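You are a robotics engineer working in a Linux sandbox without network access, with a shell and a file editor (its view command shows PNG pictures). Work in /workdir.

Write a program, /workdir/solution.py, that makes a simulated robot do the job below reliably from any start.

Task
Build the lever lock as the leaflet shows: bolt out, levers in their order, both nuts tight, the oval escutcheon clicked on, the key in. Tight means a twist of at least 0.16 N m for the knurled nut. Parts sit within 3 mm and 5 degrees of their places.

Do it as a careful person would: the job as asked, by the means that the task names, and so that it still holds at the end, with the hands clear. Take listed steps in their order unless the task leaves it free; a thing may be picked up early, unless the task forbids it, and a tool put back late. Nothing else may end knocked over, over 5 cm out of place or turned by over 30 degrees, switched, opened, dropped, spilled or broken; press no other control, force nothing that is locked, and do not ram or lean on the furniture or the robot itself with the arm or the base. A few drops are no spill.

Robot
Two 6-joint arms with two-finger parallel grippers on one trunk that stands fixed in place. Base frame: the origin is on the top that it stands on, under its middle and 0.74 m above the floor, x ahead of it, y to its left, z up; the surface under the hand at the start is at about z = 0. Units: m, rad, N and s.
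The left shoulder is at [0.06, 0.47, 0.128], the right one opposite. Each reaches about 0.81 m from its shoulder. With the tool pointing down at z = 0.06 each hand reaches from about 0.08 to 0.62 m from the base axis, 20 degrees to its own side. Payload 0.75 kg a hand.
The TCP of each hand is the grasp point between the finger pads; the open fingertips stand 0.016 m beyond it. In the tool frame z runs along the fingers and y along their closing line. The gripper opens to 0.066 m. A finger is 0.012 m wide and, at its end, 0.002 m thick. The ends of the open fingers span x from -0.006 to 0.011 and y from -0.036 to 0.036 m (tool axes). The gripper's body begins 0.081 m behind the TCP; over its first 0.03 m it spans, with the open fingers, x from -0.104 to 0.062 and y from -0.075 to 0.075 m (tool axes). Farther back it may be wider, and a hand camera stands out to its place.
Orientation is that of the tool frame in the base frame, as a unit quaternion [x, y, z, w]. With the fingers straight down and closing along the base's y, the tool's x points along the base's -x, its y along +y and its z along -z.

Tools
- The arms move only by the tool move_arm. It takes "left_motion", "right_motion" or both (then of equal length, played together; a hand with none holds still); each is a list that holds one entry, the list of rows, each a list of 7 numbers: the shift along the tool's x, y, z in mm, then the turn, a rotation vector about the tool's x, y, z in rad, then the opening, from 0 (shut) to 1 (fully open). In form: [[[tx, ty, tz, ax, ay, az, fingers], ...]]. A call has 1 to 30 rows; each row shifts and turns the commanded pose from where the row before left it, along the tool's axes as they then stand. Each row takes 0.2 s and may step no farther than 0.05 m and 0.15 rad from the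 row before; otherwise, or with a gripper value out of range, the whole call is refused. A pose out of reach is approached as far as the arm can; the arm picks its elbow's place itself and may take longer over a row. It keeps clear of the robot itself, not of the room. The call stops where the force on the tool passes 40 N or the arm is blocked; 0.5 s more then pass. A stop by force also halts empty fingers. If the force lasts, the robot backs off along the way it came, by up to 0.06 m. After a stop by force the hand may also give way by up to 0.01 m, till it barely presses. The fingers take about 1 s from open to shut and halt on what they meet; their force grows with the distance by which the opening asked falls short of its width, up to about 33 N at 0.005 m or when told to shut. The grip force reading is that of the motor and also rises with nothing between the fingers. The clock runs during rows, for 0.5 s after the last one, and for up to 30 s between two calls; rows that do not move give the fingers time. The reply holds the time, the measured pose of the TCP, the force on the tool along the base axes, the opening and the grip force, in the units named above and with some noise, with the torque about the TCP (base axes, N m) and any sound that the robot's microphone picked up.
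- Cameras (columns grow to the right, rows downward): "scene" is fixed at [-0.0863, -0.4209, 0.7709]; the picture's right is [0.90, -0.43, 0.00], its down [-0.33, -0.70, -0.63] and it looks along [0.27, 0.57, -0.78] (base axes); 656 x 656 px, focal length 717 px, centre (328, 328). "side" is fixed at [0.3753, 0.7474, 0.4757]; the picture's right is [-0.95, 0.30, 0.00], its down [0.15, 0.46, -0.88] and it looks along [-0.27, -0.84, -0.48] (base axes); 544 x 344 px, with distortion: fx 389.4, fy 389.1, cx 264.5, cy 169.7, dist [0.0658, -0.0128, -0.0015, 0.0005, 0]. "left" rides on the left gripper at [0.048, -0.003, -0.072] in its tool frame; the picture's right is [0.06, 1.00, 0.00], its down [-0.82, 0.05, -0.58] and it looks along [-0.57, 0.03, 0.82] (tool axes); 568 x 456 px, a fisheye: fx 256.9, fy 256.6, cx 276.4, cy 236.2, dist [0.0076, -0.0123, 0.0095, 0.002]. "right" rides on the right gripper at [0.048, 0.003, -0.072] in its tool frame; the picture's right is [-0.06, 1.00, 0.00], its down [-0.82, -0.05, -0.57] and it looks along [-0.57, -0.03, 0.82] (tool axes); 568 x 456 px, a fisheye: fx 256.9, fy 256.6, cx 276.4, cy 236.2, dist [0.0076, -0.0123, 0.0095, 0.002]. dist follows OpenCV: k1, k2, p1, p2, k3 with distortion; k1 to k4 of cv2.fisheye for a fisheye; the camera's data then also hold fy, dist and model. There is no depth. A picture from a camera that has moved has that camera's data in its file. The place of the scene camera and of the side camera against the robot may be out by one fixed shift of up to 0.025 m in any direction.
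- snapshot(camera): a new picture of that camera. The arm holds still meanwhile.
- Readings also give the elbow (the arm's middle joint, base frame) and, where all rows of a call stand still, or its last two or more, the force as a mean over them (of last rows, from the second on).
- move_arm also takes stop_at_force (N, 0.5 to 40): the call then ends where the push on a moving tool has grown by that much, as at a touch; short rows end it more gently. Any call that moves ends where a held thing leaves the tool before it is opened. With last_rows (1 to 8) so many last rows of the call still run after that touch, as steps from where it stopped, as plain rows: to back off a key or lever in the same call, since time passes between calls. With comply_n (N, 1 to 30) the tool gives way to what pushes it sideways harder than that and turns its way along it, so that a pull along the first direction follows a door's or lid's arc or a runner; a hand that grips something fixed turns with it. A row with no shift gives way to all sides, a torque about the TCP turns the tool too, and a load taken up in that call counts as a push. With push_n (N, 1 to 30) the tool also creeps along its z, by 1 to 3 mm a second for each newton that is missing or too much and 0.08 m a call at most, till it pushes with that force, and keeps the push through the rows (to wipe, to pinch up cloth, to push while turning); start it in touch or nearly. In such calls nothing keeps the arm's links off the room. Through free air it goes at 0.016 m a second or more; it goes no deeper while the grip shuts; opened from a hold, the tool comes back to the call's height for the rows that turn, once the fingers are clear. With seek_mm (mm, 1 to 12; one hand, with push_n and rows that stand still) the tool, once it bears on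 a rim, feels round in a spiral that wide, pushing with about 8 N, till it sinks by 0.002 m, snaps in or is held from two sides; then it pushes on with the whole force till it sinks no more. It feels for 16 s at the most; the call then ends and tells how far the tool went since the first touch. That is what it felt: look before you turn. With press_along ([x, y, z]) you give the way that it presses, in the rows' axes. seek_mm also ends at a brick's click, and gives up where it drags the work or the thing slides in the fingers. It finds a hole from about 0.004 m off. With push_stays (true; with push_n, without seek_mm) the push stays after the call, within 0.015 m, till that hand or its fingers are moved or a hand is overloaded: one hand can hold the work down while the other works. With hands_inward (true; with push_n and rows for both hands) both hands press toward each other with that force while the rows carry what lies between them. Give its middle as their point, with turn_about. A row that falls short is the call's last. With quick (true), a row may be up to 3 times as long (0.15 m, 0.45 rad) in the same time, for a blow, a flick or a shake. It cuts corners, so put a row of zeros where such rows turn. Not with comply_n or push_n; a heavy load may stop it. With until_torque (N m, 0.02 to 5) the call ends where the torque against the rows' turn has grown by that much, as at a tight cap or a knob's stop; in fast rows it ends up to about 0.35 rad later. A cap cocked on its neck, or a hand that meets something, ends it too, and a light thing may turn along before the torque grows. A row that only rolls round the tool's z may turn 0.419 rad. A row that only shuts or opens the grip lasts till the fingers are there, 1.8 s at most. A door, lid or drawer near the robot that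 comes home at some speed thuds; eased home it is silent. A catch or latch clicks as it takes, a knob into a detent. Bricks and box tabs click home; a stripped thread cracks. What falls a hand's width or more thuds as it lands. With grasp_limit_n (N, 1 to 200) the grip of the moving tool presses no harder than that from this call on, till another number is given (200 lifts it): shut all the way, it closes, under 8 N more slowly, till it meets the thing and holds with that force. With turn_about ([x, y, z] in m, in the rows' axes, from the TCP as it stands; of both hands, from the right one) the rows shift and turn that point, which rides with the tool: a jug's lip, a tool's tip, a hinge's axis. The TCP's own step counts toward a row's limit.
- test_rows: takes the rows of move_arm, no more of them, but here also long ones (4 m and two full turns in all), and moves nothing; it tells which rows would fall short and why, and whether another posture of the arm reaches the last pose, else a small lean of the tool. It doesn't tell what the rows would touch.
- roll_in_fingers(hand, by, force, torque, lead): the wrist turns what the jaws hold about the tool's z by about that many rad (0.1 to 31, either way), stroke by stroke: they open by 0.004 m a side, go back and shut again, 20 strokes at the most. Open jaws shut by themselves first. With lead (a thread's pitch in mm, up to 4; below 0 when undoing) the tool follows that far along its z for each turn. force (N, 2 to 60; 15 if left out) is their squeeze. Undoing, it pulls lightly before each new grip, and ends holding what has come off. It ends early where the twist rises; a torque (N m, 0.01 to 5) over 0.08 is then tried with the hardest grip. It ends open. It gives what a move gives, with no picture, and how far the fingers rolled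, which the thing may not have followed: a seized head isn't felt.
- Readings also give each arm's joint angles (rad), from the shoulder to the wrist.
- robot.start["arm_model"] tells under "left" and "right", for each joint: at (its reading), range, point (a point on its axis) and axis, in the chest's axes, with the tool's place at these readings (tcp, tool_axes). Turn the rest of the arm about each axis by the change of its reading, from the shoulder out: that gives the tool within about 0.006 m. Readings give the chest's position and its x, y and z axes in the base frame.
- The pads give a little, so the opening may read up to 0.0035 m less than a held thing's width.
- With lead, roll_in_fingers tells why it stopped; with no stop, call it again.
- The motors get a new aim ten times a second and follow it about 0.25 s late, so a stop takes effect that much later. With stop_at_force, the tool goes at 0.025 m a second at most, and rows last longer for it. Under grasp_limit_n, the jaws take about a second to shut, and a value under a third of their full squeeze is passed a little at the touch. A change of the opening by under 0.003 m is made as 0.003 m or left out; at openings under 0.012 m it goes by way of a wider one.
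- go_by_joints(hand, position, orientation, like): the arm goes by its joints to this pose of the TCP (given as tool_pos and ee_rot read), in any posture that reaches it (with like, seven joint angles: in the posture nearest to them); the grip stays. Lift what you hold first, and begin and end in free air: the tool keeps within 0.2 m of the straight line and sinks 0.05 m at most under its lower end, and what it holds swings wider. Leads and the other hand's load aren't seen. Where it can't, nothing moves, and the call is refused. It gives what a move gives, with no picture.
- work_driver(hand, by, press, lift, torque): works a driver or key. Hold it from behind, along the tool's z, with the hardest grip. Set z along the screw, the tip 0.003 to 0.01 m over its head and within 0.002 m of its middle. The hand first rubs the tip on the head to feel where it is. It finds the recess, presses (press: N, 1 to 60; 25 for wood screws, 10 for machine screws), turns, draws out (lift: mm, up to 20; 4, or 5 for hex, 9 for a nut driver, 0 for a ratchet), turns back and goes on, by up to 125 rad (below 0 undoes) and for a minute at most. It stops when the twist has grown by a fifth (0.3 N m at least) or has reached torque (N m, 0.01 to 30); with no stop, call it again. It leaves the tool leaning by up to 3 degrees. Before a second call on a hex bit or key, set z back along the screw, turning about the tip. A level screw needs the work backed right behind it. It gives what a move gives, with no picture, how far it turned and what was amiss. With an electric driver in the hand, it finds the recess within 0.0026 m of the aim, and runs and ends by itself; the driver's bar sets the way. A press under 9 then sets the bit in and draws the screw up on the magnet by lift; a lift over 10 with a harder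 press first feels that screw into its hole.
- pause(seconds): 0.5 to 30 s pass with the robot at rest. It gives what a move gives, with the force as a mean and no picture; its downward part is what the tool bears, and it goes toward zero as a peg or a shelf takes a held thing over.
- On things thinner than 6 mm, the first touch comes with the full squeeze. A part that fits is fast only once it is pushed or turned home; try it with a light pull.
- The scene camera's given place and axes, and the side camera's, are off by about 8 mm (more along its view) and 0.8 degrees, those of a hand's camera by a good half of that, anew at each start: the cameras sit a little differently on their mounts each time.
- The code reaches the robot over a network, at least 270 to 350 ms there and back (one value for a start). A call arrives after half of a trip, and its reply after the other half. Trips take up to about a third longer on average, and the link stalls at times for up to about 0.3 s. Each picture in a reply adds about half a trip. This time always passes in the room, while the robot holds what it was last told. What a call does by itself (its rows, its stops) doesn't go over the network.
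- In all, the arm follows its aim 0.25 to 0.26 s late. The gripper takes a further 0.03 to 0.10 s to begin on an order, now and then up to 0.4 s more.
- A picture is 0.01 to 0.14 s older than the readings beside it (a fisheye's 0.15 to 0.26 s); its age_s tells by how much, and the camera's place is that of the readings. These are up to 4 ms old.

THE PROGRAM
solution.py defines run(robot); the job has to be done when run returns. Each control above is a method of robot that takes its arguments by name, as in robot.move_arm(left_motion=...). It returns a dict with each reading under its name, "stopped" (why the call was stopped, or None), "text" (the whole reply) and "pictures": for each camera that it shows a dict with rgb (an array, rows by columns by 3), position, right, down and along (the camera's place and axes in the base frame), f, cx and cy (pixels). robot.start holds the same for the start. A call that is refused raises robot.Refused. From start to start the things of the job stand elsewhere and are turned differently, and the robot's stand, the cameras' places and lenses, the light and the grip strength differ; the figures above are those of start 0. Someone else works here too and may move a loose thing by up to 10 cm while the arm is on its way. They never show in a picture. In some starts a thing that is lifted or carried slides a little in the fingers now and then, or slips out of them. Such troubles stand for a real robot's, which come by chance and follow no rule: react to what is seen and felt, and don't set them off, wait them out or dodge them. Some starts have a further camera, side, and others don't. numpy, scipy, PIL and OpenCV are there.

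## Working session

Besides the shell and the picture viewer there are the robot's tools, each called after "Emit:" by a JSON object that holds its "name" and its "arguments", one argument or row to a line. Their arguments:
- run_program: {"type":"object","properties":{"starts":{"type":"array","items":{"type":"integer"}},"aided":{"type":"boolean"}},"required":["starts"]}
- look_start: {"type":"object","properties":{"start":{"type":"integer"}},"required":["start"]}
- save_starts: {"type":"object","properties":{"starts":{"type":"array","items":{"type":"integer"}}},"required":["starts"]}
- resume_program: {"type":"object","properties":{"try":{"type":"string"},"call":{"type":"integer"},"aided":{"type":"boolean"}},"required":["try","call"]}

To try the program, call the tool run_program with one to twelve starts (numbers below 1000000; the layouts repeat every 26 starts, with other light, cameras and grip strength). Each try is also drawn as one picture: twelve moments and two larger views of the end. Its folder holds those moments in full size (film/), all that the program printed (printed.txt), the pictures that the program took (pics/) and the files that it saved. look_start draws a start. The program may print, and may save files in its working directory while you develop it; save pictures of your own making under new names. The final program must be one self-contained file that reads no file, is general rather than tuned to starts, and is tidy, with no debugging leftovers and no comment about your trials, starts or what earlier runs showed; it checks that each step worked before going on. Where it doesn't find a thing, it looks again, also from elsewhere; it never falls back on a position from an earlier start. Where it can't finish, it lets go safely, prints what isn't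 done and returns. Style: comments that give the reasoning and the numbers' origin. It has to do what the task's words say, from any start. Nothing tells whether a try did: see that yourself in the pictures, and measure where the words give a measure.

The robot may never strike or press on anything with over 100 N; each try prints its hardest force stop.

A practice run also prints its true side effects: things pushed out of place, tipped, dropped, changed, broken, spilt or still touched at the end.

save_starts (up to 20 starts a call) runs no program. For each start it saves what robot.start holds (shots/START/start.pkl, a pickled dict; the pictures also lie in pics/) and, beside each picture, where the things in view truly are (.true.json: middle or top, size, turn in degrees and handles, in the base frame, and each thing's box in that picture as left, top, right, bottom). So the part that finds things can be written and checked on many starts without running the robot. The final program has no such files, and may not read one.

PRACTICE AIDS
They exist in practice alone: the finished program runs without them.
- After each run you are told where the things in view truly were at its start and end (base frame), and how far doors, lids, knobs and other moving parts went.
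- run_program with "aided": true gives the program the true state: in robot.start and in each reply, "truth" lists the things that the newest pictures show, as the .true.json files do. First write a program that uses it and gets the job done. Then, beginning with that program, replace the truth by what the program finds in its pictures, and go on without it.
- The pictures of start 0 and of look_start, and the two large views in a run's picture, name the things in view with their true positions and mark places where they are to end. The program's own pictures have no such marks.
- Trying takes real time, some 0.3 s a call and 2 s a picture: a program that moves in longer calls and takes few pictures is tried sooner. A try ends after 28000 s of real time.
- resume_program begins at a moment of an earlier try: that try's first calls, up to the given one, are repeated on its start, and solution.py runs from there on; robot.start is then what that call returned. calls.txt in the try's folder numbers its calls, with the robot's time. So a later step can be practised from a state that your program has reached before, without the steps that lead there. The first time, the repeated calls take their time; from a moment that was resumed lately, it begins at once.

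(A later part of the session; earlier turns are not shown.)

```bash
cd /workdir && cat src/c_chain.py src/d_fingers.py src/e_parts.py
```

```text
# --------------------------------------------------------------------------------------
# Kinematics
# --------------------------------------------------------------------------------------

MOVING = [0, 1, 3, 4, 5, 6]         # the third of the seven joints in the readings is a dummy
DOWN = turn(Y, 180)                 # fingers straight down, closing along y, camera towards -x


class Chain:
    """An arm's six joints as arm_model gives them; joint angles are in radians."""

    def __init__(self, start, hand):
        model = start["arm_model"][hand]
        chest = pose(1000 * np.array(start["chest position"]))
        self.zero = np.array(model["at"])[MOVING]
        self.limits = np.array(model["range"])[MOVING]
        self.points = carry(chest, 1000 * np.array(model["point"])[MOVING])
        self.axes = unit(np.array(model["axis"])[MOVING])
        axes = Rotation.from_matrix(np.array(model["tool_axes"]).T).as_matrix()
        self.tool = chest @ pose(1000 * np.array(model["tcp"]), axes)
        self.skews = np.cross(self.axes[:, None], np.eye(3)).transpose(0, 2, 1)

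    def spread(self, q):
        """The tool's pose, and a point on each joint's axis and that axis, at the angles q."""
        angle = (q - self.zero)[:, None, None]
        turns = np.eye(3) + np.sin(angle) * self.skews + (1 - np.cos(angle)) * self.skews @ self.skews
        R, p = np.eye(3), np.zeros(3)
        points, axes = np.empty((6, 3)), np.empty((6, 3))
        for i in range(6):
            points[i], axes[i] = R @ self.points[i] + p, R @ self.axes[i]
            R = R @ turns[i]
            p = points[i] - R @ self.points[i]
        return pose(p, R) @ self.tool, points, axes

    def forward(self, q):
        return self.spread(q)[0]

    def jacobian(self, q):
        """The tool's pose, and its shift (mm) and turn (rad) in base axes per radian of each joint."""
        T, points, axes = self.spread(q)
        return T, np.vstack([np.cross(axes, T[:3, 3] - points).T, axes.T])

    def solve(self, target, q):
        """The joint angles near q that reach the target, or None."""
        scale = np.r_[1, 1, 1, 200, 200, 200]
        for _ in range(30):
            T, J = self.jacobian(q)
            miss = scale * np.r_[target[:3, 3] - T[:3, 3],
                                 Rotation.from_matrix(target[:3, :3] @ T[:3, :3].T).as_rotvec()]
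            if np.abs(miss).max() < 0.005:
                return q
            J = J * scale[:, None]
            step = np.linalg.solve(J.T @ J + np.eye(6), J.T @ miss)
            q = q + step * min(1, 0.6 / np.abs(step).max())
        return None


# --------------------------------------------------------------------------------------
# The fingers, in the tool frame. Measured in hand pictures taken at several openings: each is
# a triangular frame whose inner face leans in by 1 in 10, so that the tips meet first.
# --------------------------------------------------------------------------------------

TIP = 16.0                          # the tips stand this far beyond the TCP
PAD = 3.15                          # x of the middle of the 10 mm wide tips
WIDEST = 66.0


def on_finger(x, z, thickness=0.0):
    return (x, 0.1 * (TIP - z) + thickness, z)


def bulge(angles, thickness):
    return [on_finger(16.3 + 11.2 * np.cos(a), -49.7 + 11.2 * np.sin(a), thickness) for a in np.radians(angles)]


# The edges of a finger that its own camera sees against the background.
FINGER_EDGES = [[on_finger(-1.8, TIP), on_finger(8.1, TIP)],
                [on_finger(-1.8, TIP), on_finger(-25.1, -50)],
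                [on_finger(8.1, TIP, 1.55), on_finger(17.84, -32, 18.46)],
                bulge(range(-20, 51, 10), 18.85),
                [on_finger(-15, -55.5), on_finger(16, -55.5)]]
# Convex pieces that make up a finger: the tip, the middle and the root.
FINGER_PIECES = [[on_finger(x, z, t) for z, xs, thick in sections for x in xs for t in (0, thick)] for sections in (
    [(TIP, (-1.8, 8.1), 1.6), (-36, (-20.2, 18.7), 19)],
    [(-36, (-20.2, 18.7), 19), (-42, (-22.3, 24.7), 19), (-47, (-24, 27.4), 19), (-54, (-26, 27.4), 19),
     (-60, (-24, 21), 19)],
    [(-60, (-19, 19), 19), (-78, (-19, 19), 19)])]


def both_fingers(points, opening):
    return [np.asarray(points) * (1, side, 1) + (0, side * opening / 2, 0) for side in (1, -1)]


def along_all_edges(corners, steps=5):
    """Points on all lines between the corners: a fisheye bends a convex body's edges."""
    corners = np.asarray(corners, float)
    parts = np.linspace(0, 1, steps + 1)[:, None, None, None]
    return (corners * parts + corners[:, None] * (1 - parts)).reshape(-1, 3)


def blank_fingers(view, tool, opening, margin=2):
    """Marks what the fingers cover in a hand picture as not to be seen."""
    covered = np.zeros_like(view.free)
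    for piece in FINGER_PIECES:
        for points in both_fingers(along_all_edges(piece), opening):
            pixels = view.project(carry(tool, points)).astype(np.float32)
            cv2.fillConvexPoly(covered, np.round(16 * cv2.convexHull(pixels)).astype(np.int32), 1, shift=4)
    view.free[cv2.dilate(covered, cv2.getStructuringElement(cv2.MORPH_ELLIPSE, (2 * margin + 1,) * 2)) > 0] = 0


def find_fingers(view, tool, opening):
    """Where the tool truly is for this camera, from the outline of its dark, open fingers."""
    lines = [(a, b, -side * Y) for edge in FINGER_EDGES
             for side, points in zip((1, -1), both_fingers(edge, opening)) for a, b in zip(points, points[1:])]
    shape = Shape([], lines, spacing=1.5)
    index, pixels, normals, _ = view.outline(shape, tool)
    # Of many shifts, take the one where it is darkest just inside the outline and lightest outside.
    cores = both_fingers(on_finger(0, -25, 6), opening)
    inward = view.project(carry(tool, np.where(shape.points[index, 1:2] > 0, *cores))) - pixels
    normals *= np.sign((normals * inward).sum(1))[:, None]
    light = np.log(cv2.GaussianBlur(view.rgb.max(2), (0, 0), 2) + 10)
    steps = np.arange(-12, 12.1, 1.5)
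    shifts = np.stack(np.meshgrid(steps, steps, steps), -1).reshape(-1, 3)
    at = view.project(carry(tool, shape.points[index[::2]] + shifts[:, None]))
    contrast = view.sample(light, at - 4 * normals[::2]) - view.sample(light, at + 4 * normals[::2])
    best = shifts[(np.clip(contrast, -0.7, 0.7) * view.is_free(at)).mean(1).argmax()]
    # Only the edge at the fingers' root tells their distance, so the fit starts from several.
    cov = doubt((5, 5, 5, 0.7, 0.7, 0.7))
    first = fit(shape, tool @ pose(best), [view], cov, (6, 4, 3))
    return max((fit(shape, first.pose @ shift(-0.1 * z, 0, z), [view], cov, (6, 4, 3, 2, 1.5), tool)
                for z in np.arange(-4, 4.1, 0.8)), key=lambda found: found.support)

# --------------------------------------------------------------------------------------
# The kit, measured in close hand pictures. The world frame has its origin under the middle
# of the case, on the board; the bolt shoots along +y. Each part's own axes are those of the
# world once it is in its place.
# --------------------------------------------------------------------------------------

TABLE = -12.0                       # the board is 12 mm thick
BOARD = (-141, 129, -300, 300)
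FLOOR, RIM = 3.0, 23.0              # heights of the case's floor and of its walls
PIVOT, KEYHOLE, BOSS = (22, -34), (-10, 8), (-16.5, 7.9)
STUDS = [(41, 49), (-34, -48)]
STUD_TOP, PIVOT_TOP = 36.0, 33.0
PLATE, LEVER = 3.0, 2.5             # thickness of the bolt's plate and of a lever
CAP = 2.0                           # and of the cap's plate
LEAFLET = (193, 420, 265)           # how far it leans back, its width and its height


def case_prisms():
    wall = [(35.6, 62), (48.5, 62), (50, 60.5), (50, -60.5), (48.5, -62), (-48.5, -62), (-50, -60.5), (-50, 60.5),
            (-48.5, 62), (8.4, 62), (8.4, 59), (-47, 59), (-47, -59), (47, -59), (47, 59), (35.6, 59)]
    prisms = [Prism(wall, FLOOR, RIM), Prism(rounded_box(-50, 50, -62, 62, 2), 0, FLOOR, rims=""),
              Prism(oval(*KEYHOLE, 5.8), FLOOR, 7, [oval(*KEYHOLE, 3)], rims="t"),
              Prism(oval(*PIVOT, 3), FLOOR, 30, rims=""), Prism(oval(*PIVOT, 1.8), 30, PIVOT_TOP, rims="t"),
              Prism(box(36.75, 38.5, -27.8, 7.8), FLOOR, 11.2, rims="tb")]
    for stud in STUDS:
        prisms += [Prism(oval(*stud, 4.1), FLOOR, RIM, rims="t"), Prism(oval(*stud, 2.5), RIM, STUD_TOP, rims="ts")]
    for side in (1, -1):            # the ward block's two pins, and the two ends of the comb's pocket
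        prisms += [Prism(oval(-34, 8 + 18 * side, 2.35), FLOOR, 15.5, rims=""),
                   Prism(oval(-34, 8 + 18 * side, 1.3), 15.5, 18, rims="t")]
        end = np.array([(47, 22.85), (38.5, 22.85), (38.5, 17.8), (36.75, 17.8), (36.75, 24.6), (47, 24.6)])
        prisms.append(Prism(end * (1, side) + (0, -10), FLOOR, 19))
    return prisms


def board_prisms():
    """The board with its label, and what stands fixed on it: the blocks that hold the case,
    the key's holder, two pegs and the stands of the levers and of the escutcheon."""
    prisms = [Prism(box(*BOARD), TABLE, 0, rims="tb", sparse=3),
              Prism(box(-138, -123.5, 195.5, 293), -1, 0, rims="t", sparse=2),
              Prism(box(-95, -61, -262, -238), 0, 26, rims=""), Prism(oval(-106, -135, 10, 22), 0, 10, rims="")]
    corner = np.array([(50, 48), (59, 48), (59, 71), (38, 71), (38, 62), (50, 62)])
    prisms += [Prism(corner * (a, b), 0, 9, rims="") for a in (1, -1) for b in (1, -1)]
    prisms += [Prism(oval(x, -262, 2, corners=8), 0, 7, rims="") for x in (14, 75)]
    return prisms + [Prism(box(x - 6, x + 6, y - 4, y + 56), 0, 10, rims="") for x in (69, -6, -81) for y in (120, 225)]


class Grip:
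    """The pads close along `axis` on a part that is `width` wide there, their tips 3 mm beyond
    `centre`. The hand may pitch about that axis, and stay up to `give` mm higher to keep
    clear. A grip that is not `final` only serves to turn the part over or to move it."""

    def __init__(self, centre, axis, width, give, pitches=(0,), final=True, pad=PAD):
        self.width, self.give, self.final = width, give, final
        self.holds = [pose(centre) @ turn(axis, pitch) @ turn(Z, yaw + 90 * axis[0]) @ DOWN @ shift(-pad, 0, 3 - TIP)
                      for pitch in pitches for yaw in (0, 180)]


ANY_PITCH = np.arange(-180, 180, 7.5)


class Part:
    """`seat` is its place in the lock; it first meets the lock `entry` mm above that, and may be
    let go `drop` mm above it. It shows its `colour` round the point `mark`. `alike` are moves
    after which it is the same, `rests` the ways that it can lie on a flat top."""

    def __init__(self, name, shape, colour, seat, grips, entry, drop, mark=None, alike=(), rests=()):
        self.name, self.shape, self.colour, self.seat = name, shape, colour, seat
        self.grips, self.entry, self.drop = grips, entry, drop
        self.mark = shape.middle if mark is None else np.array(mark, float)
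        self.alike, self.rests = [np.eye(4), *alike], [np.eye(4), *rests]
        self.pose = None            # where it was seen last
        self.seated = False

    def lying(self, turned, spot, level):
        """Its pose when it is turned that way, with its mark over the spot, on a top at that level."""
        x, y, _ = carry(turned, self.mark)
        return shift(spot[0] - x, spot[1] - y, level - carry(turned, self.shape.corners)[:, 2].min()) @ turned

    def leaning(self, T):
        """By how many degrees that pose is tilted from the nearest way of lying flat."""
        return min(tilt_of(T @ alike @ inverse(rest)) for rest in self.rests for alike in self.alike)

    @property
    def middle(self):
        return carry(self.pose, self.shape.middle)


def comb():
    # Six bright leaves, one for each lever, show on both sides and leave a dark strip below.
    corners = [(-21, 3), (21, 3), (21, 18), (-21, 18)]
    leaves = [((3.6 * side, *a), (3.6 * side, *b), side * X)
              for side in (1, -1) for a, b in zip(corners, np.roll(corners, 1, 0))]
    return Part("spring comb", Shape([Prism(box(-3.5, 3.5, -22, 22), 0, 19)], leaves, 1.5), "steel",
                shift(42.75, -10, FLOOR), [Grip((-2.6, 0, 16), Y, 44, 1), Grip((0, 0, 10), Y, 44, 4.5, ANY_PITCH, False)],
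                16, 4, alike=[turn(Z, 180)], rests=[turn(Y, 90), turn(Y, 180)])


def ward():
    half = np.array([(-6, 23), (-5, 24), (15, 24), (16, 23), (16, 13.2), (12.6, 11), (8.7, 4.2)])
    outline = np.vstack([half, half[::-1] * (1, -1)])
    shape = Shape([Prism(outline, 0, 16, [oval(0, y, 2.65, corners=16) for y in (18, -18)])], spacing=1.5)
    return Part("ward block", shape, "brass", shift(-34, 8, FLOOR),
                [Grip((4, 0, 10), Y, 48, 3), Grip((5, 0, 8), Y, 48, 4, ANY_PITCH, False)], 15, 2,
                rests=[turn(Y, 90), turn(Y, -90)])


def bolt():
    plate = [(12.75, -6.7), (12.75, 70), (-12.75, 70), (-12.75, 43), (-7.9, 43), (-7.9, 35), (-12.75, 35), (-12.75, -6.7)]
    shape = Shape([Prism(plate, 0, PLATE, [box(-3.4, 3.4, -3.3, 14)], rims="t"), Prism(box(-13, 13, 70, 110), 0, 16),
                   Prism(box(-2.2, 2.2, 45.8, 50.2), PLATE, 26, rims="ts")], spacing=1.5)
    return Part("bolt", shape, "brass", shift(*PIVOT, FLOOR),
                [Grip((0, 90, 9), Y, 40, 3), Grip((0, 105, 11), X, 26, 2),
                 Grip((0, 90, 9), Y, 40, 3, ANY_PITCH, False), Grip((0, 85, 8), X, 26, 4, (-30, -15, 0, 15, 30), False)],
                PIVOT_TOP - FLOOR, 2, (0, 90, 8), rests=[turn(Y, 90), turn(Y, -90)])


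def lever(colour, level, belly, slot):
    """The levers differ in how far their belly stands out and in where the gate's slot is."""
    outline = [(14, 20), (14, 61), (-12, 61), (-belly, 56), (2.9 - belly, 42), (-belly, 28), (-12, 20),
               (-9.1, -4), (-4, -9), (4, -9), (10, -4)]
    gate = [(side * x + (slot if x < 2 else 0), y) for side in (1, -1) for x, y in
            [(4.3, 33.1), (4.3, 38.8), (1.6, 38.8), (1.6, 45.1), (4.3, 45.1), (4.3, 51)][::side]]
    shape = Shape([Prism(outline, 0, LEVER, [oval(0, 0, 3.3), gate], rims="t")],
                  [((14, 27.8, LEVER), (-belly, 27.8, LEVER), Z)], 1.5)
    height = FLOOR + PLATE + level * LEVER
    return Part(colour + " lever", shape, colour, shift(*PIVOT, height),
                [Grip(((14 - belly) / 2, 56, 1.2), X, 14 + belly, 2.3)], PIVOT_TOP - height, 6, (0, 13, LEVER))


def cap():
    a = np.radians(np.linspace(-140, 140, 17))
    keyhole = np.vstack([3.1 * np.c_[np.cos(a), np.sin(a)], [(-2.6, 1.85), (-14.8, 1.85), (-14.8, -1.85), (-2.6, -1.85)]])
    holes = [oval(*stud, 2.9) for stud in STUDS] + [oval(*PIVOT, 3.7), box(18.6, 25.5, -1.9, 17.9)]
    shape = Shape([Prism(rounded_box(-50, 50, -62, 62, 3), 0, CAP, holes, rims="t"),
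                   Prism(oval(*BOSS, 31.4, 18.9, 32), CAP, 13, [keyhole + KEYHOLE]),
                   Prism(oval(*BOSS, 31.4, 18.9, 32), 13, 15, [oval(*BOSS, 29, 17.2, 32)], rims="t")])
    return Part("cap", shape, "white", shift(z=RIM), [Grip((*BOSS, 8), Y, 37.8, 3)], STUD_TOP - RIM, 1, (0, 0, CAP))


def nut(stud):
    hole = [oval(0, 0, 2.7, corners=16)]
    shape = Shape([Prism(oval(0, 0, 11.7), 5, 14, hole), Prism(oval(0, 0, 5.5, corners=16), 0, 5, hole)], spacing=1.5)
    # The final grip has the nut on the tool's own axis, about which the wrist will turn it.
    return Part("nut", shape, "brass", shift(*stud, RIM + CAP),
                [Grip((0, 0, 9.5), Y, 23.4, 1.5, pad=0), Grip((0, 0, 9.5), Y, 23.4, 3, ANY_PITCH, False)],
                STUD_TOP - RIM - CAP, 0, alike=[turn(Z, a) for a in range(15, 360, 15)], rests=[turn(Y, 90), turn(Y, 180)])


def escutcheon():
    # A shallow, shiny dome: only its outline and its slot show steadily.
    slot = [(*corner, 3) for corner in rounded_box(-9.8, 9.8, -3.3, 3.3, 2.5)]
    shape = Shape([Prism(oval(0, 0, 28.2, 16.6, 32), 0, 1, rims="t"), Prism(oval(0, 0, 22, 11), 1, 3, rims="")],
                  [(a, b, Z) for a, b in zip(slot, slot[1:] + slot[:1])], 1.5)
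    return Part("escutcheon", shape, "steel", shift(*BOSS, RIM + 13), [Grip((0, 0, 1.5), Y, 33, 1.5)], 3, 5,
                alike=[turn(Z, 180)])


def key():
    shape = Shape([Prism(oval(0, 0, 2.5, corners=16), 0, 57, rims="s"),
                   Prism(oval(0, 70, 14, corners=32), -2.2, 2.2, [oval(0, 70, 7)], turn(X, 90)),
                   Prism(box(-14, -2, -1.3, 1.3), 5, 20)], spacing=1.5)
    return Part("key", shape, "steel", shift(*KEYHOLE, FLOOR), [Grip((0, 0, 70), X, 28, 4, ANY_PITCH)],
                RIM + 16 - FLOOR, 3, (0, 0, 60), rests=[turn(X, 90), turn(X, -90)])


def kit():
    """The parts in the order of the leaflet's steps."""
    levers = [("red", 19.0, -1.4), ("white", 13.2, 1.6), ("blue", 16.1, 0.1),
              ("black", 21.0, -2.4), ("green", 14.6, 0.8), ("purple", 17.6, -0.7)]
    return [comb(), ward(), bolt(), *(lever(colour, level, *cut) for level, (colour, *cut) in enumerate(levers)),
            cap(), *map(nut, STUDS), escutcheon(), key()]
```

```bash
cd /workdir && cat src/f_arm.py src/g_relief.py src/j_scene.py
```

```text
# --------------------------------------------------------------------------------------
# An arm: where its tool truly is, and how to get it somewhere in spite of friction
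# --------------------------------------------------------------------------------------

# Friction holds a joint until its command is this far ahead (rad); measured by reversing it.
BAND = np.array([6, 9, 7, 2.5, 2, 6]) / 1000
LEVERAGE = np.array([400, 400, 350, 200, 200, 60])      # mm that the work moves per rad, roughly
WANDER = 0.003                      # the part of a reading's error that changes with posture (rad)


class Trouble(Exception):
    """A step did not go as it should."""


class Arm:
    """The true joint angles are taken as the readings plus a fixed and a wandering error. A
    Kalman filter learns both, and where the base stands, from every picture of the board."""

    def __init__(self, robot, hand):
        self.robot, self.hand = robot, hand
        self.chain = Chain(robot.start, hand)
        self.mount = None           # the camera's pose in the tool frame
        self.state = np.r_[0, 0, TABLE, np.zeros(12)]
        self.cov = np.diag(np.r_[30, 30, 3, [0.03] * 6, [WANDER] * 6] ** 2)
        self.band, self.slack = BAND.copy(), np.zeros(6)
        self.fingers = WIDEST       # the opening asked for
        self.held = self.hold = self.width = None       # a part, the tool's pose in its frame, its width
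        self.read(robot.start)
        self.q_seen = self.q

    def read(self, reply):
        # The tool's position is given more finely than the angles are, so it refines them.
        q = np.array(reply[self.hand + "_joint angles"])[MOVING]
        T, J = self.chain.jacobian(q)
        self.q = q + np.linalg.pinv(J[:3]) @ (1000 * np.array(reply[self.hand + "_tool_pos"]) - T[:3, 3])
        self.opening = 1000 * reply[self.hand + "_opening"]
        return reply

    def fading(self, q):
        """How much of the wandering error that was seen last still holds at q."""
        apart = (q - self.q_seen) ** 2
        return np.exp(-np.sqrt(apart + 0.2 * apart[:5].sum()) / 0.5)

    def error(self, q):
        return self.state[3:9] + self.fading(q) * self.state[9:]

    def tool_at(self, q):
        return pose(self.state[:3]) @ self.chain.forward(q + self.error(q))

    @property
    def tool(self):
        return self.tool_at(self.q)

    def solve(self, target, near=None):
        """The readings at which the tool is truly at the target, or None. Only the posture with
        the elbow up and the wrist bent down is used, well away from limits and straight joints."""
        chain = self.chain
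        target = pose(-self.state[:3]) @ target
        if near is None:
            near = np.array([chain.zero[0], 0.2, 1.4, 0, 1.5, 0])
            T, points, axes = chain.spread(near)
            now, then = T[:3, 3] - points[0], (target @ shift(z=-200))[:3, 3] - points[0]
            near[0] += axes[0, 2] * np.arctan2(cross2(now, then), now[:2] @ then[:2])
            T, _, axes = chain.spread(near)
            near[5] = axes[5] @ T[:3, 2] * np.radians(yaw_of(inverse(T) @ target))
        q = chain.solve(target, near)
        if q is None:
            return None
        q = q - self.error(q - self.error(q))
        q[5] = np.radians(wrap(np.degrees(q[5])))
        inside = (q > chain.limits[:, 0] + 0.06).all() and (q < chain.limits[:, 1] - 0.06).all()
        return q if inside and q[2] > 0.4 and q[4] > 0.15 and abs(q[3]) < 1.9 else None

    def line(self, target, start=None, step=8):
        """Joint angles along the straight line from `start` to the target, or None."""
        path = [self.q if start is None else start]
        here = self.tool_at(path[0])
        way = as_step(inverse(here) @ target)
        count = int(np.linalg.norm(way) / step) + 1
        for i in range(count):
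            path.append(self.solve(here @ as_pose(way * (i + 1) / count), path[-1]))
            if path[-1] is None or np.abs(path[-1] - path[-2]).max() > 0.6:
                return None
        return path[1:]

    def play(self, commands, **options):
        """Sends the arm through the joint commands, of which the first is the present one."""
        poses = [self.chain.forward(command) for command in commands]
        steps = [as_step(inverse(a) @ b) for a, b in zip(poses, poses[1:])]
        rows = [np.r_[step[:3], np.radians(step[3:]), self.fingers / WIDEST].tolist() for step in steps]
        for i in range(0, len(rows), 30):
            reply = self.read(self.robot.move_arm(**{self.hand + "_motion": [rows[i:i + 30]]}, **options))
            if reply["stopped"]:
                break
        return reply

    def follow(self, path, stride=30, touching=False, **options):
        """Moves along a path of joint angles, eased at both ends, `stride` mm a row at most.
        Each moving joint's command runs ahead by its friction band and falls back at the end,
        so that the joint does not creep on. Gives whether the move ran to its end."""
        path = np.array([self.q, *path])
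        moving = np.ptp(path, axis=0) * LEVERAGE > 0.12
        path[:, ~moving] = self.q[~moving]
        steps = np.array([gap(*map(self.chain.forward, pair)) for pair in zip(path, path[1:])])
        # A row may turn by 8.6 degrees, which is worth 50 mm of shift.
        covered = np.r_[0, np.cumsum(np.maximum(steps[:, 0], 5.8 * steps[:, 1]) + 1e-6)]
        count = int(1.5 * covered[-1] / stride) + 2
        part = np.linspace(0, 1, count + 1)
        rows = np.column_stack([np.interp(covered[-1] * part ** 2 * (3 - 2 * part), covered, q) for q in path.T])
        ways = np.sign(np.diff(rows, axis=0))
        ahead = rows + self.band * np.vstack([ways[0], ways])
        reply = self.play([self.q + self.slack, *ahead, ahead[-1], path[-1]], **options)
        miss = path[-1] - self.q
        if reply["stopped"]:
            self.slack = np.zeros(6)
        elif touching:
            self.slack = miss
        else:                       # a long move's miss is mostly the command's drift, a short one's friction
            friction = np.interp(covered[-1], (3, 30), (0.65, 0.25))
            self.slack = np.clip(np.where(moving, friction, 1) * miss, -self.band, self.band)
            self.band = np.clip(self.band + 0.1 * np.clip(miss * ways[-1], -0.003, 0.003), 0.4 * BAND, 2 * BAND)
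        return not reply["stopped"]

    def reach(self, target, within=np.inf, **options):
        """Goes straight to the target, and corrects till the readings are `within` mm of it."""
        for _ in range(5):
            path = self.line(target)
            if path is None:
                raise Trouble("out of the %s arm's reach" % self.hand)
            if not self.follow(path, **options):
                return False
            if np.dot(gap(self.tool, target), (1, 0.5)) < within:
                break
        return True

    def grip(self, opening):
        self.fingers = float(np.clip(opening, 0, WIDEST))
        self.play([self.q + self.slack] * 4)

    def snapshot(self):
        return View(self.robot.snapshot(camera=self.hand)["pictures"][self.hand])

    def place(self, view):
        """Gives a picture just taken its camera's pose in the world."""
        view.pose = self.tool @ self.mount
        blank_fingers(view, self.tool, self.opening)
        return view

    def doubts(self):
        """Brings the filter to the present posture. Gives how the world seems to move with each
        of the filter's unknowns, and the covariance of that seeming pose."""
        fade = np.r_[np.ones(9), self.fading(self.q)]
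        self.state, self.q_seen = fade * self.state, self.q
        self.cov = np.outer(fade, fade) * self.cov + np.diag(WANDER ** 2 * (1 - fade ** 2))
        _, points, axes = self.chain.spread(self.q + self.error(self.q))
        twists = np.vstack([np.cross(points + self.state[:3], axes).T, np.degrees(axes.T)])
        H = -np.c_[np.eye(6, 3), twists, twists]
        return H, H @ self.cov @ H.T + doubt((0.1, 0.1, 0.1, 0.05, 0.05, 0.05), self.tool)

    def learn(self, view, world):
        """Takes in a fit of the world's fixed things to a picture just taken."""
        H, cov = self.doubts()
        gain = self.cov @ H.T @ np.linalg.inv(cov)
        self.cov = self.cov - gain @ (cov - world.cov) @ gain.T
        camera = inverse(world.pose) @ view.pose
        for _ in range(2):          # twice, as large first errors are not linear
            self.state = self.state + gain @ as_step(self.tool @ self.mount @ inverse(camera))
        view.pose = self.tool @ self.mount

# --------------------------------------------------------------------------------------
# Keeping clear: a map of heights, and points on the hand that have to stay above it
# --------------------------------------------------------------------------------------

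def finger_points():
    points = []
    for z in (16, 14, 12, 9, 6, 2, -3, -9, -16, -25, -36, -47, -60):
        back, thick = TIP - z, min(1.6 + 0.35 * (TIP - z), 19)
        for x in np.linspace(-1.8 - 0.35 * back, 8.1 + 0.2 * back + 8 * (z < -40), 5):
            points += [on_finger(x, z, t) for t in (0, thick / 2, thick)]
    return np.array(points)


FINGER = finger_points()
# The rest of the hand, as the other hand's camera shows it: the fingers' rail, the camera on
# its stalk, the block that stands out opposite to it, and the wrist.
BODY = np.vstack([grid(np.linspace(-32, 32, 6), np.linspace(-75, 75, 13), [-76, -112]),
                  grid([40, 52], [-8, 8], [-68]), grid([62], [-8, 8], [-78, -90]),
                  *(grid([x], [-24, -8, 8, 24], [z]) for x, z in
                    [(-46, -115), (-60, -108), (-75, -101), (-90, -96), (-104, -101), (-114, -124)]),
                  grid([-36, 0, 36], [-36, 0, 36], [-135, -170, -205, -240])])


class Relief:
    """The height of everything on the table in 1 mm cells, also widened by some margins."""
    CORNER = np.array([-360, -640])
    CELLS = grid(np.arange(860), np.arange(1240), [0]).reshape(1240, 860, 3)[..., :2] + CORNER

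    def __init__(self, ground, things):
        heights = np.full(ground.shape, TABLE, np.float32)
        bodies = [(carry(T, prism.corners), prism, T) for shape, T in things for prism in shape.prisms]
        for corners, prism, T in sorted(bodies, key=lambda body: body[0][:, 2].max()):
            if tilt_of(T @ prism.frame) < 3:
                rings = [carry(T @ prism.frame, np.c_[ring, np.full(len(ring), prism.z1)])[:, :2] for ring in prism.rings]
            else:
                rings = [cv2.convexHull(corners[:, :2].astype(np.float32))[:, 0]]
            cv2.fillPoly(heights, [np.round(8 * (ring - self.CORNER)).astype(np.int32) for ring in rings],
                         float(corners[:, 2].max()), shift=3)
        self.maps = {0: np.maximum(heights, ground)}

    def under(self, points, margin):
        if margin not in self.maps:
            self.maps[margin] = widen(self.maps[0], margin) if margin > 0 else -widen(-self.maps[0], -margin)
        cells = np.clip(np.round(points[:, :2] - self.CORNER).astype(int), 0, (859, 1239))
        return self.maps[margin][cells[:, 1], cells[:, 0]]

    def rise(self, tool, openings, margin=0, load=()):
        """How far the hand has to rise for its fingers, at all the openings, and for the points
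        of its load to be just clear of what is within `margin` of them. The body keeps 4 mm."""
        near = carry(tool, np.vstack([side for opening in openings for side in both_fingers(FINGER, opening)]
                                     + [np.reshape(load, (-1, 3))]))
        far = carry(tool, BODY)
        return max((self.under(near, margin) - near[:, 2]).max(), (self.under(far, 9) - far[:, 2]).max() + 4)


def route(arm, target, relief, load=()):
    """Joint angles that take the hand up, over all that is on the way, and down to the target.
    If the hand's long side would sweep into something tall, the wrist rolls first or last."""
    goal = arm.solve(target)
    if goal is None:
        return None
    start, openings = arm.tool, (arm.opening, arm.fingers)
    low = min(start[2, 3], target[2, 3])
    for height in low + np.array([0, 10, 20, 35, 50, 75, 100, 140, 190]):
        up, down = (arm.line(shift(z=max(height - T[2, 3], 0)) @ T, q, 20) for T, q in ((start, arm.q), (target, goal)))
        if up is None or down is None:
            break
        a, b = up[-1], down[-1]
        for via in ((a + b) / 2, np.r_[b[:5], a[5]], np.r_[a[:5], b[5]]):
            across = [q for c, d in ((a, via), (via, b))
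                      for q in np.linspace(c, d, int(np.abs((d - c) * np.maximum(LEVERAGE, 130)).max() / 9) + 2)]
            tools = [arm.tool_at(q) for q in across]
            # Near its ends the way may be as tight as the ends themselves are.
            free = [min(gap(T, end)[0] + gap(T, end)[1] for end in (start, target)) for T in tools]
            if all(relief.rise(T, openings, 9 if room > 30 else 2, load) < -min(8, room / 3) for T, room in zip(tools, free)):
                return up + across + down[-2::-1] + [goal]
    return None

# --------------------------------------------------------------------------------------
# The scene: what is known of the table, and how the hand cameras keep it up to date
# --------------------------------------------------------------------------------------

# Hand poses in the base frame from which the case is looked for, and at which a hand waits.
STATIONS = {"left": [(260, 130, 200, 0), (300, 200, 230, -50), (230, 60, 250, 0)],
            "right": [(270, -180, 220, 90), (220, -130, 240, 70), (330, -130, 240, 110)]}
PARKS = {"left": (320, 430, 200), "right": (320, -430, 200)}

# The robot's own pole and shoulders, as round steps: place in the base frame, radius, height.
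STANDS = [((0, 0), 52, 45), ((0, 0), 33, 92), ((0, 0), 20, 900),
          *(((60, y), radius, height) for y in (470, -470) for radius, height in [(112, -4), (66, 70), (45, 170)])]


def downward(x, y, z, yaw=0, pitch=0):
    return shift(x, y, z) @ turn(Z, yaw) @ turn(Y, pitch) @ DOWN


class Scene:
    def __init__(self, robot):
        self.robot = robot
        self.arms = self.left, self.right = Arm(robot, "left"), Arm(robot, "right")
        self.parts = kit()
        self.world = Shape(case_prisms() + board_prisms())
        self.leaflet = None         # its foot's middle and direction
        self.parked = set()

    def things(self, but=None):
        return [(part.shape, part.pose) for part in self.parts if part.pose is not None and part is not but]

    def ground(self):
        """The heights of the table, of the robot's pole and shoulders, and of the leaflet."""
        ground = np.full(Relief.CELLS.shape[:2], TABLE, np.float32)
        for place, radius, height in STANDS:
            cv2.circle(ground, tuple(int(c) for c in self.left.state[:2] + place - Relief.CORNER), radius, height, -1)
        if self.leaflet is not None:
            x, y, yaw = self.leaflet
            behind, along = ((Relief.CELLS - (x, y)) @ turn(Z, yaw)[:2, :2]).transpose(2, 0, 1)
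            height = np.minimum((behind + 2) / LEAFLET[0], 1) * LEAFLET[2] * (np.abs(along) < LEAFLET[1] / 2 + 8)
            ground = np.maximum(ground, TABLE + height)
        return ground.astype(np.float32)

    def relief(self, but=None):
        return Relief(self.ground(), [(self.world, np.eye(4))] + self.things(but))

    def park(self, arm):
        if arm not in self.parked:
            target = pose(arm.state[:3]) @ downward(*PARKS[arm.hand])
            if arm.mount is None:   # it starts high above everything
                arm.reach(target)
            else:
                self.move(arm, target)
            self.parked.add(arm)

    def use(self, arm):
        """Only one hand at a time is over the board."""
        self.park(self.right if arm is self.left else self.left)
        self.parked.discard(arm)

    def move(self, arm, target):
        self.carry_along(arm)
        load = carry(inverse(arm.hold), arm.held.shape.points[::3]) if arm.held else ()
        path = route(arm, target, self.relief(arm.held), load)
        if path is None:
            raise Trouble("no clear way for the %s hand" % arm.hand)
        if not arm.follow(path):
            raise Trouble("the %s hand was stopped on its way" % arm.hand)

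    def travel(self, arm, target):
        self.use(arm)
        self.move(arm, target)

    def find_case(self, arm):
        """First bearings for an arm: its fingers tell how its camera sits, the case where it is."""
        self.use(arm)
        best = 0
        for station in STATIONS[arm.hand]:
            arm.reach(pose(arm.state[:3]) @ downward(*station))
            view = arm.snapshot()
            fingers = find_fingers(view, arm.chain.forward(arm.q), arm.opening)
            if fingers.support > best:
                best, arm.mount = fingers.support, inverse(fingers.pose) @ view.pose
            if best < 0.85 and station != STATIONS[arm.hand][-1]:
                continue
            # The case is the one large blue-green thing on the table.
            spots = grid(np.arange(50, 480, 4), np.arange(-250, 400, 4), [24]).reshape(-1, 108, 3) + arm.state[:3]
            pixels = arm.place(view).project(spots)
            red, green, _ = view.sample(view.smoothed, pixels).transpose(2, 0, 1)
            teal = np.clip((green - red) / (green + red + 20), -0.1, 0.2) * view.is_free(pixels)
            teal = cv2.blur(teal, (23, 29)) - cv2.blur(teal, (41, 47))
            arm.state[:2] -= spots.reshape(-1, 3)[teal.argmax(), :2]
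            view.pose = arm.tool @ arm.mount
            case = Shape(case_prisms())
            guesses = sweep(view, case, [shift(z=z) @ turn(Z, a) for z in (-15, 0, 15) for a in range(-8, 9, 2)], 36, 3)
            cov = arm.doubts()[1]
            found = max((fit(self.world, T @ shift(*nudge), [view], cov, (8, 6, 4, 3, 2, 1.5), np.eye(4))
                         for _, T in guesses for nudge in ((0, 0), (3, 3), (-3, -3))), key=lambda f: f.support)
            if found.support > 0.55:
                arm.learn(view, found)
                return view
        raise Trouble("the case was not found")

    def look(self, arm):
        """A picture from where the hand is; the case and the board in it tell where that is."""
        view = arm.place(arm.snapshot())
        self.carry_along(arm)
        found = fit(self.world, np.eye(4), [view], arm.doubts()[1], (6, 4, 3, 2, 1.5), others=self.things())
        if found.support > 0.4:
            arm.learn(view, found)
            self.carry_along(arm)
        return view

    def carry_along(self, arm):
        if arm.held:
            arm.held.pose = arm.tool @ inverse(arm.hold)

    def track(self, part, view, guess, sigmas, radius=12):
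        """Fits a part near where it is expected; `sigmas` tell how near, in the world's axes."""
        others, middle = self.things(part), pose(part.shape.middle)
        cov = doubt(sigmas, middle @ pose(axes=guess[:3, :3].T))
        turns = [guess @ middle @ turn(guess[2, :3], a * sigmas[5]) @ inverse(middle) for a in (-1, 0, 1)]
        starts = [guess] + [T for _, T in sweep(view, part.shape, turns, radius, others=others, keep=2)]
        return max((fit(part.shape, T, [view], cov, prior=guess, others=others) for T in starts), key=lambda f: f.support)

    def fix(self, part):
        """Makes a seated part one of the fixed things by which the hands take their bearings."""
        self.world = Shape(self.world.prisms + [prism.moved(part.pose) for prism in part.shape.prisms])
        part.pose = None
```

```bash
cd /workdir && cat src/h_search.py src/k_planning.py
```

```text
# --------------------------------------------------------------------------------------
# Searching: what stands out from the bare board and table, and which part lies there how
# --------------------------------------------------------------------------------------

def beyond_board(points):
    x, y = points[..., 0], points[..., 1]
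    return np.maximum.reduce([BOARD[0] - x, x - BOARD[1], BOARD[2] - y, y - BOARD[3]])


# Places all over the work area, 2 mm apart, at half the height of a part that lies there.
SPOTS = grid(np.arange(-240, 290, 2.0), np.arange(-440, 380, 2.0), [6]).reshape(410, 265, 3)
SPOTS[..., 2] += TABLE * (beyond_board(SPOTS) > 0)

# Colours as logarithms of brightness, red / green and green / blue, against the grey table.
WOOD = np.array([0.05, 0.28, 0.32])
PAINTS = {"red": (0.1, 0.62, 0.12), "white": (0.55, 0.1, 0.07), "blue": (0.1, -0.14, -0.28),
          "black": (-0.4, 0.12, 0.08), "green": (0, -0.33, 0.46), "purple": (0.15, 0.43, -0.39)}
METALS = {"steel": (0, 0.08, 0.06), "brass": (0.2, 0.17, 0.42)}


def likeness(colour, name):
    """From 0 to 1. A metal's brightness tells little, as it mirrors the lamps."""
    usual, spread = (PAINTS[name], (0.4, 0.25, 0.2)) if name in PAINTS else (METALS[name], (1.0, 0.16, 0.28))
    return np.exp(-(((colour - usual) / spread) ** 2).sum(-1))


def silhouette(view, things):
    covered = np.zeros_like(view.free)
    for shape, T in things:
        for prism in shape.prisms:
            pixels = np.round(16 * np.clip(view.project(carry(T, prism.corners)), -999, 1999)).astype(np.int32)
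            n = len(pixels) // 2
            for face in [pixels[n:]] + [pixels[[i, (i + 1) % n, (i + 1) % n + n, i + n]] for i in range(n)]:
                cv2.fillPoly(covered, [face], 1, shift=4)
    return covered


class Foreground:
    """For each pixel of a view: its colour, how much it stands out from the bare ground
    (0 to 1), and whether it shows a place at which a loose part could be."""

    def __init__(self, view, ground):
        self.view = view
        height, width = view.free.shape
        pixels = grid(np.arange(width), np.arange(height), [0]).reshape(height, width, 3)[..., :2]
        upper, lower = (view.on_level(pixels, z) for z in (0, TABLE))
        board = beyond_board(upper) < 0
        near = (view.free > 0) & (np.linalg.norm(lower - view.eye, axis=2) < 2.2 * (view.eye[2] - TABLE))
        self.open = near.copy()
        for z in (TABLE + 1, 0, 15, 30, 50, 70, 95, 120, 150):
            cells = np.clip(view.on_level(pixels, z)[..., :2] - Relief.CORNER, 0, (859, 1239)).astype(int)
            self.open &= (ground[cells[..., 1], cells[..., 0]] < z) | (board & (z < 0))
        light = np.log(view.smoothed + 8)
        colour = np.dstack([light.mean(2), light[..., 0] - light[..., 1], light[..., 1] - light[..., 2]])
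        surfaces = [(self.open & board, WOOD), (self.open & ~board & (beyond_board(lower) > 0), 0 * WOOD)]
        most, own = max(surfaces, key=lambda surface: surface[0].sum())
        self.colour = colour = colour - (np.median(colour[most], axis=0) - own).astype(np.float32)
        differences = []
        for surface, bare in surfaces:
            bare = np.median(colour[surface], axis=0) if surface.sum() > 3000 else bare
            # Shadows are soft, so the bare ground's colour is the local mean of what is like it.
            for limits in ((0.5, 0.08, 0.12), (0.2, 0.05, 0.07), (0.12, 0.04, 0.05)):
                like = (surface & (np.abs(colour - bare) < limits).all(2))[..., None].astype(np.float32)
                total, count = (cv2.blur(cv2.blur(image, (35, 35)), (35, 35)) for image in (colour * like, like))
                bare = (total + 0.01 * bare) / (count[..., None] + 0.01)
            differences.append((((colour - bare) / (0.25, 0.06, 0.08)) ** 2).sum(2))
        # Along the board's edge, either ground will do, and so will the wood of its dark side.
        side = (((colour - WOOD) / (1.5, 0.1, 0.12)) ** 2).sum(2) + 9 * (colour[..., 0] > WOOD[0] + 0.15)
        edge = (beyond_board(upper) > -4) & (np.minimum(beyond_board(upper), beyond_board(lower)) < 4)
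        difference = np.where(edge, np.minimum.reduce([*differences, side]), np.where(board, *differences))
        self.stands_out = (difference ** 2 / (difference ** 2 + 1)).astype(np.float32)


def top_view(foregrounds, things):
    """The foregrounds laid together over SPOTS, without the things that are known: how much
    each spot stands out, and its colour."""
    total, colour, count = 0, 0, 1e-3
    for foreground in foregrounds:
        view = foreground.view
        unknown = (foreground.open & (widen(silhouette(view, things), 2) == 0)).astype(np.float32)
        pixels = view.project(SPOTS)
        weight = view.sample(unknown, pixels) * unit(view.eye - SPOTS)[..., 2] ** 3
        total = total + weight * view.sample(foreground.stands_out, pixels)
        colour = colour + weight[..., None] * view.sample(foreground.colour, pixels)
        count = count + weight
    return total / (count + 0.05), colour / count[..., None]


def find_leaflet(views):
    """The middle and direction of the leaflet's foot. Of all places for it, this is the one at
    which its white margin is the most brighter than what lies just outside."""
    def contrast(poses, inner, outer):
        total = 0
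        for view in views:
            light = np.log(view.smoothed.min(2) + 8)
            a, b = (view.project(np.array([carry(T, points) for T in poses])) for points in (inner, outer))
            total = total + (np.clip(view.sample(light, a) - view.sample(light, b), -0.4, 0.4)
                             * view.is_free(a) * view.is_free(b)).sum(1)
        return total

    def placed(x, y, yaw):
        return shift(x, y, TABLE) @ turn(Z, yaw)

    slope = unit((LEAFLET[0], 0, LEAFLET[2]))
    foot = grid([0], np.arange(-150, 151, 10), [0])
    feet = grid(np.arange(130, 290, 2), [0], np.arange(-15, 15.1, 0.75))
    x, _, yaw = feet[contrast([placed(*place) for place in feet], foot + 4 * slope, foot - 4 * X).argmax()]
    sides = np.array([up * slope + side * LEAFLET[1] / 2 * Y for up in range(5, 100, 5) for side in (1, -1)])
    inward = -np.sign(sides * Y)
    feet = [(*carry(placed(x, 0, yaw), along * Y)[:2], yaw) for along in range(-130, 131, 2)]
    return feet[contrast([placed(*place) for place in feet], sides + 4 * inward, sides - 4 * inward).argmax()]


def candidates(part, stands_out, colour, count):
    """The spots that look most like the part's mark."""
    size = np.clip(np.ptp(part.shape.corners[:, :2], axis=0).min() / 6, 2.5, 12)
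    merit = cv2.GaussianBlur((stands_out * likeness(colour, part.colour)).astype(np.float32), (0, 0), size)
    merit -= 0.5 * cv2.GaussianBlur(merit, (0, 0), 3 * size)
    peaks = np.argwhere((merit == widen(merit, 9)) & (merit > 0.04))
    return [SPOTS[i, j] for i, j in sorted(peaks, key=lambda peak: -merit[tuple(peak)])[:count]]


def postures(part, spot, relief):
    """The ways in which the part may lie at the spot, in groups of (how far it may be tilted from
    them, poses): flat in each of its rests, or leaning on the board's edge."""
    at_edge = abs(beyond_board(spot)) < np.ptp(part.shape.corners, axis=0).max() / 2 + 5
    edge = np.cross(Z, [beyond_board(spot + way) - beyond_board(spot) for way in (X, Y, Z)])
    for rest in part.rests:
        turns = [turn(Z, yaw) @ rest for yaw in range(0, 360 // (len(part.alike) if abs(rest[2, 2]) > 0.5 else 1), 10)]
        for level in {float(relief.under(spot[None], 5)[0]), *((0.0, TABLE) if at_edge else ())}:
            yield 1, [part.lying(turned, spot, level) for turned in turns]
        if at_edge:
            yield 6, [part.lying(turn(edge, lean) @ turned, spot, TABLE) for turned in turns for lean in (9, 20, 31)]


def unrest(part, T, relief):
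    """By how many mm the part would be sunk into what is under it, or hang in the air."""
    points = carry(T, part.shape.skin)
    clear = points[:, 2] - relief.under(points, 2)
    sunk, hanging = (relief.under(points, -2) - points[:, 2]).max(), clear.min()
    if part.leaning(T) > 6:
        # A leaning part has to touch something higher up, too.
        hanging = max(hanging, clear[points[:, 2] - clear > points[:, 2].min() + 2].min(initial=6))
    return max(sunk - 1, 0) + max(hanging - 1, 0)


def outline_match(part, T, foregrounds, things):
    """By how much the part's silhouette stands out more than a narrow ring round it."""
    inside, outside = np.zeros(2), np.zeros(2)
    for foreground in foregrounds:
        own = silhouette(foreground.view, [(part.shape, T)])
        ring = (widen(own, 5) > widen(own, 1)) & (silhouette(foreground.view, things) == 0)
        for total, where in ((inside, own > 0), (outside, ring)):
            values = foreground.stands_out[where & foreground.open]
            total += values.sum(), len(values)
    return inside[0] / max(inside[1], 1) - outside[0] / max(outside[1], 1)


def examine(part, spot, foregrounds, relief, things):
    """Fits of the part at the spot, best first, rated by its edges, by its silhouette and by
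    whether it could rest like that."""
    around = spot + grid([-20, 0, 20], [-20, 0, 20], [0])
    clear = [(f.view.is_free(f.view.project(around)).mean() ** 3 / np.linalg.norm(f.view.eye - spot) ** 2, f) for f in foregrounds]
    best = max(quality for quality, _ in clear)
    foregrounds = [f for quality, f in sorted(clear, key=lambda item: -item[0])[:3] if quality > 0.15 * best]
    views = [f.view for f in foregrounds]
    things = [(shape, T) for shape, T in things if np.linalg.norm(carry(T, shape.corners) - spot, axis=1).min() < 100]
    guesses = []
    for tilt, poses in postures(part, spot, relief):
        slid = [slide(views[:2], part.shape, T, 12) for T in poses]
        slid = [(score - 0.02 * unrest(part, T, relief), T, tilt) for score, T in slid]
        guesses += sorted(slid, key=lambda guess: -guess[0])[:3]
    fits = []
    for _, T, tilt in sorted(guesses, key=lambda guess: -guess[0])[:12]:
        cov = doubt((4, 4, 0.3 + 0.4 * tilt, tilt, tilt, 6), pose(part.shape.middle, T[:3, :3].T))
        found = fit(part.shape, T, views, cov, (5, 4, 3, 2, 1.5), others=things)
        found.match = outline_match(part, found.pose, foregrounds, things)
        found.unrest = unrest(part, found.pose, relief)
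        found.rating = found.support + 0.5 * found.match - 0.04 * found.unrest
        fits.append(found)
    return sorted(fits, key=lambda found: -found.rating)

# --------------------------------------------------------------------------------------
# Planning: how to take a part, and where to set it down if it has to be taken anew
# --------------------------------------------------------------------------------------

LOOK = 45                           # the hand looks at a part from this far above its grip
STEEPEST = 54                       # leaning more, the hand's camera would be on the table

# Places on the board and the table where a part may be set down if nothing else lies there.
STAGES = [(-5, -105), (-10, -150), (20, -200), (90, -150), (90, -90), (90, -20), (90, 40), (-95, -60), (-95, 0),
          (-95, 60), (31, 190), (-44, 190), (60, -345), (-20, -345), (-175, 60), (60, 340)]


def upward(tool):
    """The way off a part: as straight up as the pads allow. One mm of height."""
    way = Z - tool[2, 1] * tool[:3, 1]
    return way / way[2]


def above(tool, height):
    return pose(height * upward(tool)) @ tool


def lean_of(tool):
    return 180 - tilt_of(tool)


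def strain(arm, tool, height):
    """A cost for the arm's posture at the tool's pose and that high over it; infinite out of reach."""
    q = arm.solve(tool)
    high = None if q is None else arm.solve(above(tool, height), q)
    if high is None or abs(high[5] - q[5]) > 1:
        return np.inf
    return 10 * max(0.7 - high[2], 0) + 10 * max(0.5 - q[4], 0) + 10 * max(abs(q[5]) - 2.8, 0) + lean_of(tool) / 30


class Take:
    """A way to take a part: `hold` is the tool's pose in the frame of the part once that has
    been turned by `alike`; `put` is where the part is set down, or None if it goes to its seat."""

    def __init__(self, arm, grip, alike, hold, opening, cost):
        self.arm, self.grip, self.alike, self.hold, self.opening, self.cost = arm, grip, alike, hold, opening, cost
        self.put = None


def takes(arm, part, at, relief, rest=None):
    """The ways, best first, in which the arm can take the part at that pose without touching
    anything else, so that it can then be seated or, with `rest`, be set down that way."""
    found = []
    # A round part is taken with level pads; of its turns, every second one is enough.
    is_round = len(part.alike) > 2
    alikes = part.alike[::2] if is_round and abs(at[2, 2]) > 0.95 else part.alike
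    for grip in (grip for grip in part.grips if grip.final or rest is not None):
        for hold in (hold for hold in grip.holds if rest is None or lean_of(rest @ hold) < STEEPEST):
            for alike in alikes:
                tool = at @ alike @ hold
                if lean_of(tool) > STEEPEST or abs(tool[2, 1]) > (0.14 if is_round else 0.6):
                    continue
                for spare in (16, 10, 5, 3):
                    openings = (grip.width - 2, min(grip.width + spare, WIDEST))
                    rise = max(relief.rise(tool, openings, 1) + 0.7, 0)
                    if rise <= grip.give:
                        tool = above(tool, rise)
                        cost = strain(arm, tool, LOOK) + 8 / spare + rise / 3 + 1.5 * (relief.rise(tool, openings, 4) > 0)
                        found.append(Take(arm, grip, alike, inverse(at @ alike) @ tool, openings[1], cost))
                        break
    return sorted((take for take in found if take.cost < np.inf), key=lambda take: take.cost)


def seating(arm, part, hold, width, relief):
    """The best (cost, seat, height of letting go) for a part that is held that way."""
    options = [(np.inf, part.seat, 0)]
    for alike in part.alike:
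        tool = part.seat @ alike @ hold
        drop = max(relief.rise(tool, (width - 3, width + 3)) + 0.3, 0)
        if drop <= part.drop + 1 and lean_of(tool) < STEEPEST:
            # The nearer the camera is to the part's origin, its hole or tip, the better it guides.
            far = np.linalg.norm((hold @ arm.mount)[:3, 3])
            options.append((strain(arm, tool, part.entry + 10) + drop / 3 + far / 15, part.seat @ alike, min(drop, part.drop)))
    return min(options, key=lambda option: option[0])


def setting(arm, put, hold, width, relief):
    """A cost for setting a part down at `put` that is held that way."""
    tool = put @ hold
    drop = max(relief.rise(tool, (width - 3, min(width + 10, WIDEST)), 3) + 0.3, 0)
    return strain(arm, tool, 25) + drop if drop < 2 else np.inf


def stages(part, rest, relief):
    """The poses at which the part can lie on bare, level ground with room round it."""
    for spot in STAGES:
        on_board = beyond_board(np.array(spot)) < 0
        level = 0 if on_board else TABLE
        for yaw in range(0, 360, 30):
            put = part.lying(turn(Z, yaw) @ rest, spot, level)
            corners = carry(put, part.shape.corners)
            if relief.under(corners, 12).max() <= level and (not on_board or beyond_board(corners).max() < -8):
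                yield put


def plan_direct(arm, part, at, relief, tries=8):
    """The best way for the arm to take the part from that pose straight to its seat, or None."""
    options = takes(arm, part, at, relief)[:tries]
    for take in options:
        take.cost += seating(arm, part, take.hold, take.grip.width, relief)[0]
    return min((take for take in options if take.cost < np.inf), key=lambda take: take.cost, default=None)


def plan_staging(scene, part, rest, relief):
    """The best way to set the part down in that rest, at a place from which it can go on."""
    upright = tilt_of(rest) < 45
    firsts = [take for arm in scene.arms for take in takes(arm, part, part.pose, relief, rest)[:5]]
    best, known = None, {}
    for put in stages(part, rest, relief) if firsts else ():
        cost, take = min(((take.cost + setting(take.arm, put, take.hold, take.grip.width, relief), take)
                          for take in firsts), key=lambda option: option[0])
        if cost >= (best[0] if best else np.inf):
            continue
        # An upright round part is the same at any turn, so its place alone tells what can follow.
        key = np.round(put[:3, 3] if upright and len(part.alike) > 2 else put, 1).tobytes()
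        if key not in known:
            nexts = [plan_direct(scene.left, part, put, relief, 1)] if upright else \
                    [take for arm in scene.arms for take in takes(arm, part, put, relief, np.eye(4))]
            known[key] = min((take.cost for take in nexts if take), default=np.inf)
        if cost + known[key] < (best[0] if best else np.inf):
            best = cost + known[key], take, put
    if best:
        best[1].put = best[2]
        return best[1]


def plan(scene, part):
    """The next take. The left hand seats every part. One that it cannot reach, or that lies the
    wrong way, is first set down elsewhere; leaning from one side to the other in between, a
    hand turns it by up to a quarter turn. Where even that fails, it is moved as it lies."""
    relief = scene.relief(part)
    take = plan_direct(scene.left, part, part.pose, relief)
    for rest in sorted(part.rests, key=tilt_of):
        take = take or plan_staging(scene, part, rest, relief)
    if take is None:
        raise Trouble("no way to take the " + part.name)
    return take
```

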